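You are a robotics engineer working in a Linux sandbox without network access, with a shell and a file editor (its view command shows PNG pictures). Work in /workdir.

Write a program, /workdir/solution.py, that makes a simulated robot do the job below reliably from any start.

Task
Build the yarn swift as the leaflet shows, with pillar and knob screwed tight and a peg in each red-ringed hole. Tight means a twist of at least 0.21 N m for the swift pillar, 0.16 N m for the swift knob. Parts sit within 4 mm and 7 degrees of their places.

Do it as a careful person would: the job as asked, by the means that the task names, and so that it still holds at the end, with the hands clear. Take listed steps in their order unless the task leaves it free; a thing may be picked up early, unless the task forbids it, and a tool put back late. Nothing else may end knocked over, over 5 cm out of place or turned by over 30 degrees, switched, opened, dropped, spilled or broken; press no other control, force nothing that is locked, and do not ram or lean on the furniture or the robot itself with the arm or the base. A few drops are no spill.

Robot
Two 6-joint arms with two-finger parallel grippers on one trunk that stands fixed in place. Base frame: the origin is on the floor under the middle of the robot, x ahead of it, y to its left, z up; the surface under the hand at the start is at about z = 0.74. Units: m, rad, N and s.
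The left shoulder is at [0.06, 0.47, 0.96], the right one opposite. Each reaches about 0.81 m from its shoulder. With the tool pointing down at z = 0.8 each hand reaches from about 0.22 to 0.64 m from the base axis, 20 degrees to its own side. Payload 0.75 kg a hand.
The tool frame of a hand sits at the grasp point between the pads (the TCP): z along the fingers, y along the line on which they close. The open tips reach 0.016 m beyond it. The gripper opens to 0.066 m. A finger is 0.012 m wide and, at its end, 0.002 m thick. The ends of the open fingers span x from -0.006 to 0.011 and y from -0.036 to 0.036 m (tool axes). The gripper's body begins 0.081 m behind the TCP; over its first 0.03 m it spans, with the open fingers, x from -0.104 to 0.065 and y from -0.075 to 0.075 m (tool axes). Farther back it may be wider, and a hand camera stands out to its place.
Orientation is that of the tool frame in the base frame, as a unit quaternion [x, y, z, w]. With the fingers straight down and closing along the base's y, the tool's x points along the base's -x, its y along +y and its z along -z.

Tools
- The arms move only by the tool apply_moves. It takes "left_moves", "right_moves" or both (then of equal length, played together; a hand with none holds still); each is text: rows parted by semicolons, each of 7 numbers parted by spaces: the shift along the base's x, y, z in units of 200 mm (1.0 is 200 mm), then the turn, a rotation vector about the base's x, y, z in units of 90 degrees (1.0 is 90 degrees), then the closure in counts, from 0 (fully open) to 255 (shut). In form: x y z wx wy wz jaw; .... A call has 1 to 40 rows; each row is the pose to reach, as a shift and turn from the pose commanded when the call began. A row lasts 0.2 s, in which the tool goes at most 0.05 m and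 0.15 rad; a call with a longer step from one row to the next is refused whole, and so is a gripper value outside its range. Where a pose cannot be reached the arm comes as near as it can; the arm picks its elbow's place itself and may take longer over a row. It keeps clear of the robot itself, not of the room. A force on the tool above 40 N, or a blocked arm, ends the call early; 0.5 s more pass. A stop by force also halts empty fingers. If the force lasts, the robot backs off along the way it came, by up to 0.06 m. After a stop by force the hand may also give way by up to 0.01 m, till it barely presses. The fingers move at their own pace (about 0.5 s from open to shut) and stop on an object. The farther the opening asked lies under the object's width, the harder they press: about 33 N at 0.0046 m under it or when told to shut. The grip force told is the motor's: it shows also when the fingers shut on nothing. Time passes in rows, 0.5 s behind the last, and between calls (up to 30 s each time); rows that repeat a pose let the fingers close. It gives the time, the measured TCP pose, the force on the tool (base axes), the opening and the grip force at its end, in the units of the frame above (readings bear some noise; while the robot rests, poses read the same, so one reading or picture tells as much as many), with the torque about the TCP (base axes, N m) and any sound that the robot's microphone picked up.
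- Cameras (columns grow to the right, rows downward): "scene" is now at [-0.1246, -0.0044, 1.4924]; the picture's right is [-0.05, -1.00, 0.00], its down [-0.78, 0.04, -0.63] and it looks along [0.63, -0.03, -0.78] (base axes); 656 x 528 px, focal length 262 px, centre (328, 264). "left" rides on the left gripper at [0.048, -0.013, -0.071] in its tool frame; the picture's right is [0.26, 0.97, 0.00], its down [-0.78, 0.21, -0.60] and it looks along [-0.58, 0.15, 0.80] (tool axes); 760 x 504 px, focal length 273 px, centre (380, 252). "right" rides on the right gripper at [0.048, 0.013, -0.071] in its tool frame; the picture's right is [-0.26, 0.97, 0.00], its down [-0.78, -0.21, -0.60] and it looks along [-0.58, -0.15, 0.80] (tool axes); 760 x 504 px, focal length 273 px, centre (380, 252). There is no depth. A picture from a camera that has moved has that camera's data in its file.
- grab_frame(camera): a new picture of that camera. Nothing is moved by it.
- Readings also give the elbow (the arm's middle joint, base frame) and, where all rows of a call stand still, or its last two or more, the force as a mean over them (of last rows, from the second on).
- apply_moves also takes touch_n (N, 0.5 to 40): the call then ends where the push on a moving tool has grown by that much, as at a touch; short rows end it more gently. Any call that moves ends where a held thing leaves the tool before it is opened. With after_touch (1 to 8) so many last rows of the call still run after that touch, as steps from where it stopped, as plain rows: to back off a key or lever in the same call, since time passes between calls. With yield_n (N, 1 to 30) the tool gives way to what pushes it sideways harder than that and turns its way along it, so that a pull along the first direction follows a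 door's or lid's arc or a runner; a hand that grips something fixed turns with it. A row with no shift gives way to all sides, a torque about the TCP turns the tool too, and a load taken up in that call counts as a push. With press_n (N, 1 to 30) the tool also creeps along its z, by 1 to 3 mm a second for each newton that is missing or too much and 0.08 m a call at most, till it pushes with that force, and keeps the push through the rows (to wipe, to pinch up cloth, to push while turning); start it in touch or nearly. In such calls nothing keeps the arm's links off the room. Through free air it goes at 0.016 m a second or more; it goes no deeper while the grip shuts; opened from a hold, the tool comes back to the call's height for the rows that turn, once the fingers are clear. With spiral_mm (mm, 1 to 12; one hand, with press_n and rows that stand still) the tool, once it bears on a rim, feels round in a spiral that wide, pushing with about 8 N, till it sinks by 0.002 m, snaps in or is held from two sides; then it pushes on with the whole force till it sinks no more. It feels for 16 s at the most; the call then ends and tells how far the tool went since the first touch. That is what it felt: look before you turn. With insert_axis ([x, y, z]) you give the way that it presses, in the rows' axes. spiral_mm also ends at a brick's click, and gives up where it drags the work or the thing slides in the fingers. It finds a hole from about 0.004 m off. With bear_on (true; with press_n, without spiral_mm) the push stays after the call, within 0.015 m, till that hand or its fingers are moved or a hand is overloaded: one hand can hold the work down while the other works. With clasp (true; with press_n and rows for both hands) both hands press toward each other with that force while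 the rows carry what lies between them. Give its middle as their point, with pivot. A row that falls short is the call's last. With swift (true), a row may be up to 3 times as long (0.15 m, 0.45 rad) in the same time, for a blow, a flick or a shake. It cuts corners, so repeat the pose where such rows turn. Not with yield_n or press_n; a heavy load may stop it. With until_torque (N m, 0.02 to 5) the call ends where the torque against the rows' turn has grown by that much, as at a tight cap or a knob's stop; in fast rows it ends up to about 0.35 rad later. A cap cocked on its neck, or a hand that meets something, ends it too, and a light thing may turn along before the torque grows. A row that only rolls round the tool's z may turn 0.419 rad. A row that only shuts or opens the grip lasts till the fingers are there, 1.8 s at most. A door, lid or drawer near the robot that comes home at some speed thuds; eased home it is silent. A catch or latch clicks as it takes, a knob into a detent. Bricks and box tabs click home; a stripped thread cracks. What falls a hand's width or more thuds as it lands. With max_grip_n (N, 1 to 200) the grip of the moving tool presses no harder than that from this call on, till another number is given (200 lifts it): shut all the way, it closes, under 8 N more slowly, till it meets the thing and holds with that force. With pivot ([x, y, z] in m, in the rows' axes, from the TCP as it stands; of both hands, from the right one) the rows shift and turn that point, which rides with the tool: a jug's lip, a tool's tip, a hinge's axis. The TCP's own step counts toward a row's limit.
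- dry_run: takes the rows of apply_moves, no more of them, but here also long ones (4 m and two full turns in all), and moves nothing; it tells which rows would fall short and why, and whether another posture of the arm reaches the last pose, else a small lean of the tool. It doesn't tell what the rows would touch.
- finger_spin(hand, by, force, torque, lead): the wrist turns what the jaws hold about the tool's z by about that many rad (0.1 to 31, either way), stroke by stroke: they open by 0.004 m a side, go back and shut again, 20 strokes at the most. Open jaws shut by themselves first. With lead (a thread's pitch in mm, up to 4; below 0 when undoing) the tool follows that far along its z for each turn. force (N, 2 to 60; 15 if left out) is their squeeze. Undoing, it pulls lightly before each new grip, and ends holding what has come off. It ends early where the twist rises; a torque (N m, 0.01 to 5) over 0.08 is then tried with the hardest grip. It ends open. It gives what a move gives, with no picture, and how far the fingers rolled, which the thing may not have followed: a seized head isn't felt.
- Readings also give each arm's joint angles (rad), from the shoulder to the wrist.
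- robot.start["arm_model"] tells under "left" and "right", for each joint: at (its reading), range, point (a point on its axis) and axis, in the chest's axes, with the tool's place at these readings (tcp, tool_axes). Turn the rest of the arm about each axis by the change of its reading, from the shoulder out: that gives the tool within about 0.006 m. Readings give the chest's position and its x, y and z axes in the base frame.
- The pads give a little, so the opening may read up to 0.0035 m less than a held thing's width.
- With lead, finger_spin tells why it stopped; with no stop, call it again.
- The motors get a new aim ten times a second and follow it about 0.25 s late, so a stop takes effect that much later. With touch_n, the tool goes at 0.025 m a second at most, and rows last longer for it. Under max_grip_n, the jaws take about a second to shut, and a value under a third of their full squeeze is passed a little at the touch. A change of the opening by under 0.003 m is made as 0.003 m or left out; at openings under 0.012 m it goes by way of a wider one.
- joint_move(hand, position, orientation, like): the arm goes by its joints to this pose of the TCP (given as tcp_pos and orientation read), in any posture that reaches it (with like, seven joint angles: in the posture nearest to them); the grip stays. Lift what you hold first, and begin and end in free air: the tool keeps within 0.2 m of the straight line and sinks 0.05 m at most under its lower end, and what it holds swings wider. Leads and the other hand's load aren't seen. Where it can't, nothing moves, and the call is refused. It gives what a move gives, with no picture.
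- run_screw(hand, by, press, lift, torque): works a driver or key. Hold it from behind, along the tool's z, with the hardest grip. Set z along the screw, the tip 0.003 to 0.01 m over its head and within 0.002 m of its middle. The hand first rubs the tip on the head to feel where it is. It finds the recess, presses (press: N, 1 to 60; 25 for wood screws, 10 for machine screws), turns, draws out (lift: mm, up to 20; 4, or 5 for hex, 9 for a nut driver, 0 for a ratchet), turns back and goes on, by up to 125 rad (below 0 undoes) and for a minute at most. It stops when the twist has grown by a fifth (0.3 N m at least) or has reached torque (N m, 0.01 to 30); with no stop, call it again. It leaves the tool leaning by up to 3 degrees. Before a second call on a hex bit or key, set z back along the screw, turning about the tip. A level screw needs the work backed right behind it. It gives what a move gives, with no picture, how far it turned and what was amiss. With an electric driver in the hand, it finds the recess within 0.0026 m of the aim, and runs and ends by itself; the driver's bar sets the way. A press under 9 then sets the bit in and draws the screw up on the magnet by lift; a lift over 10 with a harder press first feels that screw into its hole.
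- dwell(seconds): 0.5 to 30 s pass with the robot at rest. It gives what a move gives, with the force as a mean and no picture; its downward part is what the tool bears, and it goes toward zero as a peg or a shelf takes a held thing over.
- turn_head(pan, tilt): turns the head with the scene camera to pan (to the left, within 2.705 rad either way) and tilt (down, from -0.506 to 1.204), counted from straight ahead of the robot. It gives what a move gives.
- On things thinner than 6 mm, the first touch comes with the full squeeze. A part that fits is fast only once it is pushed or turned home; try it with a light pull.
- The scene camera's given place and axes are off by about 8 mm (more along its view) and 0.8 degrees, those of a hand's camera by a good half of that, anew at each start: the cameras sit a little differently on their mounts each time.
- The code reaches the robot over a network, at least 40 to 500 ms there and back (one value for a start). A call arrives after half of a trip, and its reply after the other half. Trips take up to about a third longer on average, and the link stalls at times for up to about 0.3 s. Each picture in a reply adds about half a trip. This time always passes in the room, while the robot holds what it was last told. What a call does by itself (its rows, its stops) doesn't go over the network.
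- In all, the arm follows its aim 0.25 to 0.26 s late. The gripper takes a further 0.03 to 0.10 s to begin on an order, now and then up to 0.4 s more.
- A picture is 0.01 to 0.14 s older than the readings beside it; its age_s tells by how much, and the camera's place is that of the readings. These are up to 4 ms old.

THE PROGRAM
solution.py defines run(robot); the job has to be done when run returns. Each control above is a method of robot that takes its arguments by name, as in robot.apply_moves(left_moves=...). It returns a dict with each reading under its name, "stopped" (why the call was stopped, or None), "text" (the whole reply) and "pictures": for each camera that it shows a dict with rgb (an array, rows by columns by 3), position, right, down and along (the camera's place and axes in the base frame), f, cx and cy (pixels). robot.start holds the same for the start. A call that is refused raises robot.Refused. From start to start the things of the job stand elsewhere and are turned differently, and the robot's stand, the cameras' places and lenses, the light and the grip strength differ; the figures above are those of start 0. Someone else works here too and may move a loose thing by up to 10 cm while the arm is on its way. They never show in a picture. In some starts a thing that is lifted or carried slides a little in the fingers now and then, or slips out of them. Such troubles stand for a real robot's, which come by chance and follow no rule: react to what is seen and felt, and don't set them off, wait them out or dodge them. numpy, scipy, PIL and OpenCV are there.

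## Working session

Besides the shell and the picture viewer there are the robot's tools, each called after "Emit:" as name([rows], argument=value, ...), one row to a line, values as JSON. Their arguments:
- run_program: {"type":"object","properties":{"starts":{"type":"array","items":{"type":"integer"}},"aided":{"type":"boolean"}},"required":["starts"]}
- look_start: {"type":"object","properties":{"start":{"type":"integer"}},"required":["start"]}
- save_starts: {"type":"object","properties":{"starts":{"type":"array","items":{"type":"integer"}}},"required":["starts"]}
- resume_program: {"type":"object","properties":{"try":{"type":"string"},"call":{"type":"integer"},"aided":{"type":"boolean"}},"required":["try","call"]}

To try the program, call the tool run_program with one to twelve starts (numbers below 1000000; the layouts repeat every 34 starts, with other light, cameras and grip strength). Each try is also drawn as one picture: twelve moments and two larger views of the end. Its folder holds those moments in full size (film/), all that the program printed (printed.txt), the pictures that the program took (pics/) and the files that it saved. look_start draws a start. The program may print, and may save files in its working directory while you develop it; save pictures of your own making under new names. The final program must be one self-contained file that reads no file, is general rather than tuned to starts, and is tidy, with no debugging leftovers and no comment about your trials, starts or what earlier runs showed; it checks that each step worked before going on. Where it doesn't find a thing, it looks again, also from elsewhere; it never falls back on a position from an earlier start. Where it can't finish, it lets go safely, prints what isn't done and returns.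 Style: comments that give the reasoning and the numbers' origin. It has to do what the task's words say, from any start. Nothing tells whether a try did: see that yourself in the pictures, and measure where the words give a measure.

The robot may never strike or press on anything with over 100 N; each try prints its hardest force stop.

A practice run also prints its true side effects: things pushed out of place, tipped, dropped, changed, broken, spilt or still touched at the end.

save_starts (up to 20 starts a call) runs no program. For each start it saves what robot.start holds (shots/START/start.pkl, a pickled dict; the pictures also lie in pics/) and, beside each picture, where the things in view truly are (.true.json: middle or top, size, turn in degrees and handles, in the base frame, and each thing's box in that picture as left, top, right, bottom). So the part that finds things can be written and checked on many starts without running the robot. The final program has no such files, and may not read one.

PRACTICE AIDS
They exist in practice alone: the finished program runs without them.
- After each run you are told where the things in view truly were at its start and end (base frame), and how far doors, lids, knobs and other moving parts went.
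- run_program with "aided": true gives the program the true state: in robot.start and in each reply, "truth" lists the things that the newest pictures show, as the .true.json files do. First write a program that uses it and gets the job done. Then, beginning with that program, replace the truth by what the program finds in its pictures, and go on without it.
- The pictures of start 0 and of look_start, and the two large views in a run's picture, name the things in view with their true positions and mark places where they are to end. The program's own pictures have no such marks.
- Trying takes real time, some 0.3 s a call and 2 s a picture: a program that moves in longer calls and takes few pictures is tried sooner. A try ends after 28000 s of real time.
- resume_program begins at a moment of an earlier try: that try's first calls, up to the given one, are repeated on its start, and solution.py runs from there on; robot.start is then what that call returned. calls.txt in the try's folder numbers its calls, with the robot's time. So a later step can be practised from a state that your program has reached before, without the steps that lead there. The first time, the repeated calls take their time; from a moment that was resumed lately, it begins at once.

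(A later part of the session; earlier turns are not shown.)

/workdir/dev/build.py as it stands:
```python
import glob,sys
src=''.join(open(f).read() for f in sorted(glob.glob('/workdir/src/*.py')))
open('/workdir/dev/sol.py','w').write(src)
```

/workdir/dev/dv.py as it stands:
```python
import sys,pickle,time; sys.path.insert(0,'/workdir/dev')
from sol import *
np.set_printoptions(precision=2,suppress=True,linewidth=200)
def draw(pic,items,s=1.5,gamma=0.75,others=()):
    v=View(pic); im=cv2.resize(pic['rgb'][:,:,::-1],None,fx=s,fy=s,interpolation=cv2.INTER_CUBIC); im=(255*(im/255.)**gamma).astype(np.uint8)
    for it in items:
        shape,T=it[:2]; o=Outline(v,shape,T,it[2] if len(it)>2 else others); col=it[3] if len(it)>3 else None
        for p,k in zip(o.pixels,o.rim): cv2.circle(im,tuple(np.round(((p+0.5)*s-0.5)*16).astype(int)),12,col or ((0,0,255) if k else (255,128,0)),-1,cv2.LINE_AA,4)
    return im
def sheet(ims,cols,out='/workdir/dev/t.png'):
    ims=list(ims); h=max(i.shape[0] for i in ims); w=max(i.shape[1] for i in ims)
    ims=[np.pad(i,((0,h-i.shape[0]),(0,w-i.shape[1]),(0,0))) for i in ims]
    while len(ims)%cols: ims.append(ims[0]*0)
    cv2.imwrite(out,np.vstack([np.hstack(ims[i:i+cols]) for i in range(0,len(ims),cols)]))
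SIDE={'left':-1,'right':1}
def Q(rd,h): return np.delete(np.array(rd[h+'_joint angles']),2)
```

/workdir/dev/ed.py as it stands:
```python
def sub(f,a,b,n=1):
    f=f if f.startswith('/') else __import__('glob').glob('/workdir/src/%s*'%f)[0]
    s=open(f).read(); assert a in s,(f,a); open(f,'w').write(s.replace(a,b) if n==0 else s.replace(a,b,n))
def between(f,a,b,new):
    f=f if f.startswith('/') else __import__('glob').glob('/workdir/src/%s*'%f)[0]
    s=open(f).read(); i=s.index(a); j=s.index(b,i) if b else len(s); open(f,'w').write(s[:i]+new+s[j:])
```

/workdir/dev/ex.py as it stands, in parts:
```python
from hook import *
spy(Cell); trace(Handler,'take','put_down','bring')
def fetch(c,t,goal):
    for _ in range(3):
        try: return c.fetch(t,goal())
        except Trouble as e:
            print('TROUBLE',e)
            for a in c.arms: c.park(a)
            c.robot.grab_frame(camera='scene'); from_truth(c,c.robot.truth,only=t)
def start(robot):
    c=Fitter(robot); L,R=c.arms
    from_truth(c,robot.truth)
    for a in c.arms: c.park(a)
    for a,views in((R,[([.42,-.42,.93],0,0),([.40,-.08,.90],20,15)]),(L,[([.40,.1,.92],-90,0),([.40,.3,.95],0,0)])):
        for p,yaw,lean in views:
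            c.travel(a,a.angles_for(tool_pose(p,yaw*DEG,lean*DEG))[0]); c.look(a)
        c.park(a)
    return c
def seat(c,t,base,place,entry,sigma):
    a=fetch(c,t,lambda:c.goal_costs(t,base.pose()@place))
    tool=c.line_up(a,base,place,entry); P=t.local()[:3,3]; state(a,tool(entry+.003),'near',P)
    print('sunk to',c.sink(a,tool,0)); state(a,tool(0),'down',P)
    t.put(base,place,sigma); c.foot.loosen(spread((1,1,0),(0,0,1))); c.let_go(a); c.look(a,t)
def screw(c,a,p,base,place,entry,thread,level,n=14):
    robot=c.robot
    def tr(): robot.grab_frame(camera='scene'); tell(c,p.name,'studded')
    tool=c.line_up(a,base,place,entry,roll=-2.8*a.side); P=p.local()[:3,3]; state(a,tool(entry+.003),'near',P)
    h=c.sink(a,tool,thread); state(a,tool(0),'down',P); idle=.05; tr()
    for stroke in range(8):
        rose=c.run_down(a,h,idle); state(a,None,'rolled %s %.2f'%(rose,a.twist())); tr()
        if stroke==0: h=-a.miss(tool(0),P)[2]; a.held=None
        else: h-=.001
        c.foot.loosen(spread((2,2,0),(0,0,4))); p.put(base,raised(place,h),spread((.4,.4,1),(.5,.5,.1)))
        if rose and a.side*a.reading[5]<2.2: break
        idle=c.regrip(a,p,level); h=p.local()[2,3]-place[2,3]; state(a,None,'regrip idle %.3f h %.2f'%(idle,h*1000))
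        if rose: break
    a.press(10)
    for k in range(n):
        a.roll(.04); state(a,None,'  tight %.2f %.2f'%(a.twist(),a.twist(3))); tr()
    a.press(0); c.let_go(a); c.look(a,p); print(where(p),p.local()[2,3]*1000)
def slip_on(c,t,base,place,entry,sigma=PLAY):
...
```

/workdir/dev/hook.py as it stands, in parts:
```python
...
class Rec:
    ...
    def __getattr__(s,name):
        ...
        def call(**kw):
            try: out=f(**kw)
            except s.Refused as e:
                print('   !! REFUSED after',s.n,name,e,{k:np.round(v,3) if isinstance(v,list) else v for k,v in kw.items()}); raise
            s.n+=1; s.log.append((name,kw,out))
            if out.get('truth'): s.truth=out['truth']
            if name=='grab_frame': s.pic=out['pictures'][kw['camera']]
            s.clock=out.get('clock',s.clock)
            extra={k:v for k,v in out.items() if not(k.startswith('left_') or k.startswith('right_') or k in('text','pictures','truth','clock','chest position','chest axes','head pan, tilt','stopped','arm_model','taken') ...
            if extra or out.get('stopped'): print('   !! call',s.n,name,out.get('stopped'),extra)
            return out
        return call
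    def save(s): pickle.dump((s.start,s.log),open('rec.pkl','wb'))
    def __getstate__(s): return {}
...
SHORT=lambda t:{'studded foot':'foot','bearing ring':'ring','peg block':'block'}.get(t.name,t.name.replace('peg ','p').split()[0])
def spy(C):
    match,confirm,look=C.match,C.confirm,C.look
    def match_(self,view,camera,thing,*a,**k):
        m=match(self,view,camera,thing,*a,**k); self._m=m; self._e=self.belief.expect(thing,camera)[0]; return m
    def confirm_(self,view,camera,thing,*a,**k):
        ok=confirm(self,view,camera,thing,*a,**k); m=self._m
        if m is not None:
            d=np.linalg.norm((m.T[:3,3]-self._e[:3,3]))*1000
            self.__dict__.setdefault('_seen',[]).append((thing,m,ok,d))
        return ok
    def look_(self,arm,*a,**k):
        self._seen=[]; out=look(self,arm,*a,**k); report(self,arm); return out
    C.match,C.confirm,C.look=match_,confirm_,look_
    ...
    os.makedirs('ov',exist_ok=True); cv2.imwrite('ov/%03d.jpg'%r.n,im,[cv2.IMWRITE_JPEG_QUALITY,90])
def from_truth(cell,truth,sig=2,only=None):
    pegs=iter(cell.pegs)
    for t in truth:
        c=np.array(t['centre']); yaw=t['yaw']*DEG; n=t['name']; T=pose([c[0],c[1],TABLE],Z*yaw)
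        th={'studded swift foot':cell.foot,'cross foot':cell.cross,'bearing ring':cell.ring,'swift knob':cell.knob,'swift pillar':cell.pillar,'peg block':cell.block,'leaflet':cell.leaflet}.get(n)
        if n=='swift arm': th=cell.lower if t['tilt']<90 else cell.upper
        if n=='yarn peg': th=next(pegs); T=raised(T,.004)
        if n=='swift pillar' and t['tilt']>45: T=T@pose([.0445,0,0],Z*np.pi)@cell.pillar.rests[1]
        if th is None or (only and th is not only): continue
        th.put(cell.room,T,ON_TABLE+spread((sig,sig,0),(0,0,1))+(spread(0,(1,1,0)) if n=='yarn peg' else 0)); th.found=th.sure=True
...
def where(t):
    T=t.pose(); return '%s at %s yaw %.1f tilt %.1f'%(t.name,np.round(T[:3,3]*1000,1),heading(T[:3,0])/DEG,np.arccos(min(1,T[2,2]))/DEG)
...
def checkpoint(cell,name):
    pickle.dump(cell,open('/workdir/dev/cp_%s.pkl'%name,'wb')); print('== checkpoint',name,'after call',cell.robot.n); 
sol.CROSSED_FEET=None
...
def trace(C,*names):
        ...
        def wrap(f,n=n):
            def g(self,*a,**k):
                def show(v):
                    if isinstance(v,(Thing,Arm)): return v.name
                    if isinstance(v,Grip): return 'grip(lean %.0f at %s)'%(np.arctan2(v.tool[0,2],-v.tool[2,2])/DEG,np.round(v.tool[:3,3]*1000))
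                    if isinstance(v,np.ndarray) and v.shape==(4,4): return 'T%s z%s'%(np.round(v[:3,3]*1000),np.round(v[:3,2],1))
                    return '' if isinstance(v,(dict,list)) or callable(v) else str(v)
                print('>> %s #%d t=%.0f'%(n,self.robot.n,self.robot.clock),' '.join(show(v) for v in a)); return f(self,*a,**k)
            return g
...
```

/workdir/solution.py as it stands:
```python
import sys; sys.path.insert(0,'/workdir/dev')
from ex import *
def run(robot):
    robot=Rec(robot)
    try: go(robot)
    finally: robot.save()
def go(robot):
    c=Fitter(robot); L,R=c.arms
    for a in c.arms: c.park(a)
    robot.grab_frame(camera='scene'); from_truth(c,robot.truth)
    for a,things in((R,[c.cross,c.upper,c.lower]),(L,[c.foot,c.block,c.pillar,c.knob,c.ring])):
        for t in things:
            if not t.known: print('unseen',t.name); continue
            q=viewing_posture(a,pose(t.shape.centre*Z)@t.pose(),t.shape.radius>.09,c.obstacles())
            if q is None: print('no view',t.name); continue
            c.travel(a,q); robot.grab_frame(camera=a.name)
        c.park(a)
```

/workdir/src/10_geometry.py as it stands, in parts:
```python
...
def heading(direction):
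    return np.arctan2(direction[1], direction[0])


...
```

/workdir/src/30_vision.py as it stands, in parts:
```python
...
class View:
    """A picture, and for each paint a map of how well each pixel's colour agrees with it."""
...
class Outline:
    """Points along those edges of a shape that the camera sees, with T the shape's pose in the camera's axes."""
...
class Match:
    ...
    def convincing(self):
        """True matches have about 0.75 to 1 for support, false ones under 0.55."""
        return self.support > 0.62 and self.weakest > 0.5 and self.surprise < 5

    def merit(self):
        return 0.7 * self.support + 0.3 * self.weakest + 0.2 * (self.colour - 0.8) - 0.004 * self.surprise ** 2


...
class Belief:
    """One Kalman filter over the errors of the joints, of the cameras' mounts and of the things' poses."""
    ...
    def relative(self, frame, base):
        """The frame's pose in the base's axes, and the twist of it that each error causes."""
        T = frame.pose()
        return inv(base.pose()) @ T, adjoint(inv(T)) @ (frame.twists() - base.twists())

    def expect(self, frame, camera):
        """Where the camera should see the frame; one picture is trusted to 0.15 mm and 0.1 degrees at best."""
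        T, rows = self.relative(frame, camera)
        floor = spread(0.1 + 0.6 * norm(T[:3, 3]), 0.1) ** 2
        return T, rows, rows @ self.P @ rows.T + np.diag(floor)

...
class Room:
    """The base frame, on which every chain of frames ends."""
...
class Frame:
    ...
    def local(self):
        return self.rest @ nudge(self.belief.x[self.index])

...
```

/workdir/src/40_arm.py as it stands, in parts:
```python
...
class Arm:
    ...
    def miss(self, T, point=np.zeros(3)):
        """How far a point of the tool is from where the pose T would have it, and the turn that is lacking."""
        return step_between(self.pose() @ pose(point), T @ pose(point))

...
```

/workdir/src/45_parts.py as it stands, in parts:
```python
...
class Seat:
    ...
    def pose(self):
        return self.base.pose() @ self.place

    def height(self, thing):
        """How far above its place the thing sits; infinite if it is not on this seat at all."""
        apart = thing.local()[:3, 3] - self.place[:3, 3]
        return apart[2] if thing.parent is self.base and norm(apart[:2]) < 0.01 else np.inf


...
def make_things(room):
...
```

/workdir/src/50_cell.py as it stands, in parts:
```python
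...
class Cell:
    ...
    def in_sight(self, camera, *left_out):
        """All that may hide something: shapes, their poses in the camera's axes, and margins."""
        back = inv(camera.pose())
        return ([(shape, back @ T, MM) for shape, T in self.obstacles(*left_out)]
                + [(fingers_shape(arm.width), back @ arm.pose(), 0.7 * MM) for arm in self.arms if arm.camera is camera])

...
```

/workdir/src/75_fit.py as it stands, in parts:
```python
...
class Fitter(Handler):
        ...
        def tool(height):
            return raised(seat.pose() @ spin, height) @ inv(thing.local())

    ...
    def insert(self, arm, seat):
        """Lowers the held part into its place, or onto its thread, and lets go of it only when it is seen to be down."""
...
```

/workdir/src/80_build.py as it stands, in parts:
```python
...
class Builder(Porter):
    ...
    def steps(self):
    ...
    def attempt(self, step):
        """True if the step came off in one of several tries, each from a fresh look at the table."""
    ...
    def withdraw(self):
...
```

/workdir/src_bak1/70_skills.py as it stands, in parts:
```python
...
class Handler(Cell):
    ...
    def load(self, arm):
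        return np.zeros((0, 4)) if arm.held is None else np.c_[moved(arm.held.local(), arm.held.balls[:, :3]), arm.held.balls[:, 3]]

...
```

```bash
cd /workdir; export OMP_NUM_THREADS=1; cat > /tmp/e.py <<'E'
import sys; sys.path.insert(0,'/workdir/dev')
from ed import *
H='/workdir/dev/hook.py'
sub(H,'cell.pillar.rests[1]','cell.pillar.rests[0]')
between(H,'def spy(C):','def from_truth','''PENDING=[]
def flush():
    while PENDING: PENDING.pop(0)()
def spy(C):
    match,view=C.match,C.view
    def match_(self,v,camera,thing,frame):
        m=match(self,v,camera,thing,frame)
        if m is not None:
            d=norm(m.T[:3,3]-self.belief.expect(frame,camera)[0][:3,3])*1000
            self._seen.append((thing,m,bool(m.convincing()),d,frame is not thing))
        return m
    def view_(self,camera):
        v=view(self,camera); self._seen=seen=[]; pic,n=self.robot.pic,self.robot.n
        PENDING.append(lambda:report(self,camera,seen,pic,n)); return v
    C.match,C.view=match_,view_
def report(self,camera,seen,pic,n):
    best={}
    for k,e in enumerate(seen):
        key=(e[0],'g') if e[4] else (e[0],k)
        if key not in best or e[1].merit()>best[key][1].merit(): best[key]=e
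    seen=list(best.values()); name='H' if camera is self.head else camera.parent.name[0]
    print('   look',n,name,' | '.join('%s%s%s %d/%d/%d z%.1f d%.1f'%('' if ok else '**','?'*g,SHORT(t),m.support*100,m.weakest*100,m.colour*100,m.surprise,d) for t,m,ok,d,g in seen))
    items=[]
    for t,m,ok,d,g in seen:
        try: Outline(View(pic),t.shape,m.T,[]) if False else None; items.append((t.shape,m.T,self.in_sight(camera,t),None if ok else (0,255,255)))
        except Exception: pass
    os.makedirs('ov',exist_ok=True); cv2.imwrite('ov/%03d.jpg'%n,draw(pic,items,1.25),[cv2.IMWRITE_JPEG_QUALITY,88])
''')
sub(H,"            try: out=f(**kw)","            flush()\n            try: out=f(**kw)")
sub(H,"                print('>> %s","                flush(); print('>> %s")
sub(H,"                    if isinstance(v,Grip)","                    if isinstance(v,Seat): return 'seat(%s %s)'%(getattr(v.base,'name','table'),np.round(v.pose()[:3,3]*1000))\n                    if isinstance(v,np.ndarray) and v.size>6 and v.shape!=(4,4): return ''\n                    if isinstance(v,float): return '%.4g'%v\n                    if isinstance(v,Grip)")
sub(H,"def save(s): pickle.dump((s.start,s.log),open('rec.pkl','wb'))","def save(s): flush(); pickle.dump((s.start,s.log),open('rec.pkl','wb'))")
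open('/workdir/dev/ex.py','w').write('''from hook import *
import builtins,traceback
spy(Cell); trace(Finder,'find'); trace(Handler,'clasp','put_down'); trace(Fitter,'insert'); trace(Porter,'put_away'); trace(Builder,'turn_arms','free_hands')
def after(C,n,f):
    g=getattr(C,n)
    def h(self,*a,**k):
        out=g(self,*a,**k); flush(); f(self,out,*a); return out
    setattr(C,n,h)
TW=[]
after(Arm,'twist',lambda s,o,*a:TW.append(o))
def tw(): t=' '.join('%d'%round(100*x) for x in TW); TW.clear(); return t
after(Fitter,'line_up',lambda s,tool,arm,seat:print('   lined up #%d'%s.robot.n,np.round(arm.miss(tool(seat.entry+.003),arm.held.local()[:3,3])*1000,1)))
after(Fitter,'sink',lambda s,o,arm,tool,h:print('   sunk #%d %.1f'%(s.robot.n,o*1000),'F',arm.reply[arm.name+'_wrist_force']))
after(Fitter,'regrip',lambda s,o,arm,t,l:print('   regrip #%d %s h %.2f w %.1f idle %s yaw %.1f'%(s.robot.n,arm.name,s.seats[t].height(t)*1000,arm.width*1000,tw(),heading(s.foot.pose()[:3,0])/DEG)))
after(Fitter,'run_down',lambda s,o,*a:print('   stroke',o,tw()))
after(Fitter,'tighten',lambda s,o,*a:print('   tighten',o,tw()))
after(Fitter,'insert',lambda s,o,arm,seat:print('   inserted',[(SHORT(t),round(seat.height(t)*1000,1)) for t in s.things if seat.height(t)<1]))
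after(Handler,'clasp',lambda s,o,arm,t,h:print('   shut %.1f miss'%(arm.width*1000),np.round(arm.miss(t.pose()@o)*1000,1)))
after(Builder,'choose_site',lambda s,T:print('   site',np.round(T[:2,3],3),round(heading(T[:3,0])/DEG),'foot',where(s.foot)))
after(Builder,'turn_arms',lambda s,o:print('   arms at %.1f'%(heading(s.belief.relative(s.lower,s.foot)[0][:3,0])/DEG)))
def attempt_(s,o,step):
    seen,s._seen=s._seen,[]; pickle.dump(s,open('cp%d.pkl'%s.robot.n,'wb')); print('== checkpoint',s.robot.n,'t=%.0f'%s.robot.clock)
after(Builder,'attempt',attempt_)
def quiet(robot,f):
    """the log goes to a file; only the program's own words are printed"""
    real=builtins.print; log=open('log.txt','w')
    def p(*a,**k):
        if sys._getframe(1).f_globals is vars(sol): flush(); real(*a,file=log); real(*a) if not a[0].startswith('Done') else None
        else: real(*a,file=log,**k)
        log.flush()
    builtins.print=p
    try: f()
    except Exception: traceback.print_exc(file=log); real('CRASH',traceback.format_exc().splitlines()[-1])
    finally: robot.save(); builtins.print=real
def whole(robot):
    robot=Rec(robot); quiet(robot,lambda:sol.run(robot))
def onward(robot,path,first,f=None):
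    robot=Rec(robot); robot.n=int(path.split('cp')[-1][:-4]); c=pickle.load(open(path,'rb')); c.robot=robot
    for a in c.arms: a.robot=robot
    for t,n in zip(c.things,make_things(Room(Belief()))): t.shape,t.balls,t.grips,t.rests,t.approaches=n.shape,n.balls,n.grips,n.rests,n.approaches
    def go():
        if f: return f(c)
        for name,step in c.steps()[first:]:
            if not c.attempt(step): print('FAILED',name); break
        c.withdraw()
    quiet(robot,go)
''')
open('/workdir/solution.py','w').write('''import sys; sys.path.insert(0,'/workdir/dev')
from ex import *
def run(robot): whole(robot)
''')
E
python3 /tmp/e.py; python3 dev/build.py; python3 -c "import solution"
```

```text
(no output)
```

Emit:
run_program(starts=[6])

```text
start 6: the program ran to its end; ended at 287 s after 163 calls; force stops 0; side effects: none; picture: runs/031_start6/film.png
truly, at the start (base frame, m): studded swift foot middle [0.482, -0.136, 0.757], turned 7.0 degrees; cross foot middle [0.618, -0.458, 0.751], turned 9.0 degrees; bearing ring middle [0.481, 0.394, 0.744], turned -143.0 degrees; swift arm middle [0.575, -0.283, 0.749], turned -3.0 degrees; swift arm middle [0.53, -0.366, 0.749], turned 3.0 degrees; yarn peg middle [0.592, 0.335, 0.793], turned -88.0 degrees; yarn peg middle [0.594, 0.285, 0.793], turned -88.0 degrees; yarn peg middle [0.595, 0.235, 0.793], turned -88.0 degrees; yarn peg middle [0.597, 0.185, 0.793], turned -88.0 degrees; swift pillar middle [0.485, 0.129, 0.756], turned 23.0 degrees; swift knob middle [0.474, 0.033, 0.752], turned -158.0 degrees
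truly, at the end (base frame, m): studded swift foot middle [0.482, -0.136, 0.757], turned 7.0 degrees; cross foot middle [0.618, -0.458, 0.751], turned 9.0 degrees; bearing ring middle [0.481, 0.394, 0.744], turned -143.0 degrees; swift arm middle [0.575, -0.283, 0.749], turned -3.0 degrees; swift arm middle [0.53, -0.366, 0.749], turned 3.0 degrees; yarn peg middle [0.592, 0.335, 0.793], turned -88.0 degrees; yarn peg middle [0.594, 0.285, 0.793], turned -88.0 degrees; yarn peg middle [0.595, 0.235, 0.793], turned -88.0 degrees; yarn peg middle [0.597, 0.185, 0.793], turned -88.0 degrees; swift pillar middle [0.485, 0.129, 0.756], turned 23.0 degrees; swift knob middle [0.474, 0.033, 0.752], turned -158.0 degrees
Trouble: the right camera does not show the knob where it should be.
Trouble: the right camera does not show the knob where it should be.
Trouble: the right camera does not show the knob where it should be.
Trouble: the right camera does not show the knob where it should be.
Trouble: the right camera does not show the knob where it should be.
Trouble: the right camera does not show the knob where it should be.
Not done: the feet crossed, the pillar screwed tight, the ring put on, the lower arm put on, the upper arm put on, the knob screwed tight, the arms set to their angle, the pegs put in, the arms' angle checked.
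```

```bash
cd /workdir; ls; ls runs | tail -5; cat runs/031_start6/log.txt | head -80; wc -l src/*
```

```text
dev
pics
runs
shots
solution.py
src
src_bak1
start0
030_start6
030_start7
030_start8
030_start9
031_start6
   look 5 H ?leaflet 99/98/80 z1.2 d10.4 | ?foot 94/88/96 z0.3 d2.7 | ?cross 96/90/99 z0.5 d5.2 | ?lower 88/83/87 z0.4 d3.7 | upper 89/83/88 z0.2 d1.3 | ?block 91/89/96 z1.1 d3.3 | ?pillar 85/82/53 z1.0 d3.8 | ?knob 100/93/96 z0.2 d1.0 | ?ring 86/82/98 z0.6 d3.0
>> find #5 t=6 studded foot
   look 8 r foot 80/73/99 z2.8 d17.3 | ?foot 82/76/99 z2.8 d10.9 | **lower 98/97/93 z7.8 d12.6 | **upper 44/0/70 z3.0 d8.9 | knob 67/55/99 z1.8 d6.3
>> find #8 t=13 cross foot
   look 11 r cross 75/71/97 z3.7 d7.7 | ?cross 75/72/98 z3.4 d4.9 | upper 93/92/99 z1.0 d1.4
>> find #11 t=18 lower arm
   look 14 r lower 82/78/77 z2.3 d2.5 | **?lower 42/14/86 z1.7 d2.7 | upper 80/74/92 z2.3 d1.5 | cross 92/91/99 z2.5 d1.6 | foot 86/78/97 z3.3 d2.5
>> find #14 t=23 upper arm
   look 17 r upper 77/68/77 z1.9 d2.3 | **?upper 41/16/85 z2.3 d9.5 | lower 90/81/78 z1.8 d0.9 | cross 90/69/97 z2.0 d0.9 | foot 97/93/96 z2.4 d1.2
>> find #17 t=27 peg block
   look 21 l **block 82/55/95 z5.9 d14.8 | **?block 75/49/88 z4.9 d5.0 | p3 93/90/91 z3.1 d53.5 | p2 71/61/91 z0.5 d0.6 | **p4 0/0/0 z0.0 d0.0 | p1 79/68/90 z1.2 d1.7 | **pillar 0/15/0 z1.8 d10.4 | **knob 0/14/27 z3.3 d14.1
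   look 23 H block 93/83/98 z0.6 d1.6
   look 26 l **block 44/0/57 z5.6 d6.3 | **?block 86/88/96 z6.1 d6.0 | p3 69/66/93 z2.4 d5.2 | p2 86/81/88 z0.7 d0.6 | **p4 0/0/0 z0.0 d0.0 | p1 86/84/82 z0.1 d0.1 | **pillar 0/13/0 z1.0 d3.8 | **knob 35/30/52 z3.6 d14.8
   look 29 l **block 36/0/58 z3.1 d3.3 | ?block 89/88/97 z3.5 d5.2 | p3 89/82/96 z1.7 d1.0 | p2 92/87/98 z1.4 d0.6 | p4 100/91/89 z0.3 d0.1 | p1 100/98/94 z2.1 d1.2 | **pillar 0/12/0 z2.0 d3.8 | **ring 0/0/26 z0.4 d1.2 | **knob 0/1/0 z0.2 d0.8
>> find #29 t=45 pillar
   look 32 l **pillar 0/14/0 z0.1 d0.5 | ?pillar 90/89/99 z0.3 d0.3 | block 98/96/99 z3.7 d5.7 | **foot 0/0/0 z0.0 d0.0 | p1 93/91/98 z3.0 d0.9 | p2 73/50/91 z1.3 d0.3 | p3 95/93/92 z0.8 d0.5 | p4 100/98/94 z1.2 d0.7 | **knob 0/2/0 z0.3 d0.9
>> find #32 t=49 knob
   look 35 l **knob 0/6/0 z1.2 d4.1 | ?knob 100/97/99 z1.2 d2.4 | block 97/96/99 z2.3 d4.1 | **foot 0/16/44 z3.2 d7.4 | pillar 79/76/93 z1.8 d1.0 | p1 91/77/98 z2.6 d1.1 | p2 96/90/94 z1.6 d0.8
>> find #35 t=53 bearing ring
   look 38 l **ring 6/5/0 z0.5 d1.7 | ?ring 85/84/100 z1.4 d2.5 | block 96/96/99 z2.2 d4.1
   site [ 0.46 -0.11] 91 foot studded foot at [ 470.8 -130.6  739.6] yaw 7.3 tilt 0.2
>> clasp #38 t=57 right knob grip(lean 20 at [-2.  0. 22.])
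   look 43 r foot 86/54/99 z2.4 d3.0 | **block 0/5/27 z2.1 d6.3 | **pillar 0/4/0 z0.3 d0.6 | **p1 0/14/3 z0.7 d2.0 | p2 100/98/82 z2.3 d5.1 | p3 100/95/89 z4.2 d2.9 | **knob 0/1/0 z1.4 d1.9 | **knob 0/1/0 z1.1 d5.7
Trouble: the right camera does not show the knob where it should be.
>> free_hands #43 t=75 
   look 49 H leaflet 98/96/79 z0.4 d1.2 | foot 95/93/96 z1.0 d1.1 | cross 98/91/99 z0.7 d1.1 | lower 83/78/86 z0.4 d0.1 | upper 90/88/88 z0.3 d0.3 | **block 59/35/67 z0.6 d0.7 | **pillar 0/10/0 z0.1 d0.1 | **knob 0/0/0 z0.1 d0.1 | **ring 23/16/10 z0.0 d0.0
>> find #49 t=84 peg block
   look 52 l block 99/97/99 z1.4 d1.3 | p4 90/88/95 z1.8 d0.6 | p3 84/81/98 z2.3 d0.7 | p2 94/91/94 z1.6 d0.6 | p1 96/93/88 z1.0 d0.5 | pillar 76/56/92 z1.6 d0.7 | **knob 61/35/82 z0.5 d0.3
>> find #52 t=88 pillar
   look 55 l pillar 92/86/89 z1.6 d2.5 | **foot 0/0/15 z0.9 d1.1 | block 96/93/99 z2.1 d1.3 | p1 100/68/97 z1.6 d0.7 | p2 100/91/92 z0.2 d0.1 | p3 100/98/95 z0.7 d0.3 | p4 100/98/94 z0.4 d0.2 | knob 98/96/98 z0.6 d0.4 | ring 72/64/50 z1.2 d0.9
>> find #55 t=91 knob
   look 58 l knob 100/98/98 z1.7 d2.0 | **foot 0/4/28 z1.9 d2.7 | block 98/94/97 z1.6 d1.2 | pillar 85/81/99 z1.4 d0.6 | p1 94/87/98 z1.7 d0.6
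>> find #58 t=95 bearing ring
   look 61 l ring 87/79/100 z1.5 d2.0 | **block 76/46/99 z1.7 d1.0 | p4 100/96/96 z1.8 d1.2 | **pillar 0/0/41 z1.1 d0.8
   site [ 0.46 -0.09] 148 foot studded foot at [ 470.6 -128.2  739.5] yaw 7.5 tilt 0.1
>> clasp #61 t=98 right knob grip(lean 20 at [-2.  0. 22.])
   look 66 r **foot 83/47/99 z1.6 d1.4 | **block 0/5/27 z0.9 d1.7 | **pillar 0/13/0 z0.8 d2.0 | **p1 0/14/2 z1.7 d3.1 | p2 100/98/97 z0.9 d1.6 | p3 100/95/94 z3.9 d2.2 | **knob 0/0/0 z0.1 d0.1 | **knob 92/92/99 z8.5 d44.3
Trouble: the right camera does not show the knob where it should be.
>> free_hands #66 t=115 
   look 72 H leaflet 99/97/79 z0.5 d1.2 | foot 95/89/97 z0.7 d0.7 | cross 98/91/99 z0.5 d0.6 | lower 85/80/86 z0.2 d0.0 | upper 90/87/88 z0.4 d0.3 | **block 55/31/68 z0.4 d0.5 | **pillar 0/18/0 z0.1 d0.2 | **knob 0/6/0 z0.0 d0.0 | **ring 38/33/5 z0.1 d0.2
>> find #72 t=125 peg block
   look 75 l block 98/97/99 z1.1 d1.3 | p4 93/89/95 z1.7 d0.7 | p3 91/87/99 z2.1 d0.6 | p2 94/90/95 z1.4 d0.5 | p1 97/96/89 z0.9 d0.4 | pillar 77/63/91 z1.0 d0.4 | **knob 61/35/82 z0.7 d0.3
>> find #75 t=128 pillar
   look 78 l pillar 91/83/90 z1.4 d2.1 | **foot 0/3/15 z0.7 d0.9 | block 95/91/98 z1.8 d1.0 | p1 100/68/99 z1.4 d0.5 | p2 100/90/86 z0.3 d0.1 | p3 100/98/94 z0.7 d0.3 | p4 100/98/94 z0.6 d0.2 | knob 94/90/99 z0.6 d0.3 | ring 69/62/48 z0.7 d0.4
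>> find #78 t=132 knob
   look 81 l knob 98/96/99 z1.5 d1.7 | **foot 0/2/25 z1.0 d2.0 | block 98/94/97 z1.4 d1.0 | pillar 87/81/98 z1.0 d0.4 | p1 95/89/98 z1.4 d0.5
>> find #81 t=136 bearing ring
   look 84 l ring 87/79/100 z1.1 d1.4 | **block 76/43/98 z1.6 d0.8 | p4 100/96/95 z1.4 d0.8 | **pillar 0/0/39 z1.2 d0.9
   site [ 0.45 -0.1 ] 55 foot studded foot at [ 470.8 -127.6  739.5] yaw 7.5 tilt 0.1
>> clasp #84 t=139 right knob grip(lean 20 at [-2.  0. 22.])
   look 89 r foot 85/52/99 z1.0 d0.9 | **block 0/1/28 z1.5 d2.1 | **pillar 0/3/0 z0.1 d0.1 | **p1 0/11/3 z0.3 d0.3 | p2 100/98/96 z2.0 d2.3 | p3 100/95/92 z3.3 d1.8 | **knob 0/1/0 z0.9 d1.1 | **knob 91/90/98 z8.5 d44.0
Trouble: the right camera does not show the knob where it should be.
>> free_hands #89 t=156 
   look 95 H leaflet 98/97/79 z0.5 d0.9 | foot 95/90/97 z0.5 d0.5 | cross 98/91/99 z0.4 d0.4 | lower 84/78/86 z0.2 d0.1 | upper 88/84/86 z0.3 d0.2 | **block 53/30/68 z0.3 d0.3 | **pillar 0/18/0 z0.1 d0.1 | **knob 0/3/0 z0.0 d0.1 | **ring 42/33/6 z0.1 d0.2
>> find #95 t=166 peg block
   look 98 l block 99/99/99 z1.4 d1.5 | p4 93/90/96 z1.6 d0.6 | p3 94/91/99 z1.9 d0.6 | p2 95/91/95 z1.4 d0.5 | p1 96/94/85 z0.8 d0.3 | pillar 78/65/91 z0.7 d0.3 | **knob 52/20/86 z0.6 d0.3
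>> find #98 t=169 pillar
   look 101 l pillar 91/84/90 z1.4 d2.1 | **foot 0/0/15 z0.8 d0.8 | block 98/94/99 z1.6 d0.7 | p1 100/68/99 z1.3 d0.5 | p2 100/90/92 z0.5 d0.2 | p3 100/98/95 z0.6 d0.3 | p4 99/97/94 z0.7 d0.2 | knob 98/96/98 z0.6 d0.3 | ring 66/57/48 z0.8 d0.4
>> find #101 t=173 knob
   look 104 l knob 96/91/99 z1.6 d1.8 | **foot 0/4/29 z0.7 d0.7 | block 98/95/97 z1.4 d1.0 | pillar 86/81/98 z0.9 d0.3 | p1 97/91/97 z1.0 d0.3
>> find #104 t=176 bearing ring
   look 107 l ring 89/81/100 z1.0 d1.3 | block 81/52/99 z1.6 d0.7 | p4 90/86/94 z2.0 d0.7 | **pillar 0/78/42 z0.6 d0.3
   site [ 0.45 -0.07] 147 foot studded foot at [ 470.7 -127.1  739.4] yaw 7.5 tilt 0.1
>> clasp #107 t=180 right knob grip(lean 20 at [-2.  0. 22.])
   look 112 r **foot 83/49/99 z0.8 d0.6 | **block 0/3/27 z0.9 d1.7 | **pillar 0/9/0 z1.2 d2.7 | **p1 0/20/9 z1.6 d2.7 | p2 100/98/96 z1.0 d2.3 | p3 100/95/94 z3.3 d1.8 | **knob 0/2/0 z0.6 d0.8 | **knob 83/82/99 z8.5 d43.8
Trouble: the right camera does not show the knob where it should be.
>> free_hands #112 t=197 
   look 118 H leaflet 99/97/79 z0.3 d0.5 | foot 94/90/97 z0.4 d0.4 | cross 98/91/99 z0.3 d0.3 | lower 83/77/85 z0.2 d0.1 | upper 89/85/87 z0.3 d0.3 | **block 55/21/68 z0.4 d0.4 | **pillar 0/16/0 z0.1 d0.1 | **knob 0/9/0 z0.0 d0.0 | **ring 47/37/10 z0.2 d0.2
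>> find #118 t=206 peg block
   look 121 l block 98/97/99 z1.1 d1.3 | p4 93/90/97 z1.6 d0.6 | p3 89/86/99 z1.6 d0.4 | p2 94/89/97 z1.3 d0.4 | p1 93/93/92 z0.8 d0.3 | pillar 76/59/91 z0.7 d0.3 | **knob 57/24/83 z0.8 d0.4
>> find #121 t=210 pillar
   look 124 l pillar 91/85/90 z1.0 d1.4 | **foot 0/0/15 z0.7 d0.7 | block 97/94/99 z1.6 d0.8 | p1 100/70/98 z1.2 d0.4 | p2 100/90/82 z0.7 d0.3 | p3 100/98/93 z0.7 d0.3 | p4 100/98/94 z0.7 d0.2 | knob 94/90/99 z0.7 d0.3 | ring 80/70/51 z0.8 d0.4
>> find #124 t=213 knob
   look 127 l knob 98/96/99 z1.5 d1.9 | **foot 0/3/28 z0.8 d1.3 | block 97/92/96 z1.2 d0.8 | pillar 86/79/98 z0.9 d0.3 | p1 91/83/99 z1.0 d0.3
>> find #127 t=217 bearing ring
   look 130 l ring 89/81/100 z1.1 d1.5 | **block 83/44/98 z1.3 d0.6 | p4 100/96/95 z0.9 d0.5 | **pillar 0/53/45 z1.5 d1.0
   site [ 0.45 -0.07] 147 foot studded foot at [ 470.7 -126.7  739.4] yaw 7.5 tilt 0.1
>> clasp #130 t=220 right knob grip(lean 20 at [-2.  0. 22.])
   look 135 r foot 84/50/99 z0.8 d0.7 | **block 0/1/28 z1.3 d1.7 | **pillar 0/2/0 z0.2 d0.2 | **p1 0/8/3 z0.0 d0.0 | p2 100/98/95 z1.9 d2.0 | p3 100/95/96 z3.0 d1.6 | **knob 0/0/0 z0.1 d0.1 | **knob 90/89/98 z8.6 d44.0
Trouble: the right camera does not show the knob where it should be.
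  141 src/10_geometry.py
  171 src/20_shapes.py
  386 src/30_vision.py
  187 src/40_arm.py
  107 src/45_parts.py
  133 src/50_cell.py
  139 src/60_plan.py
   84 src/65_find.py
   71 src/70_skills.py
  134 src/75_fit.py
  231 src/80_build.py
 1784 total
```

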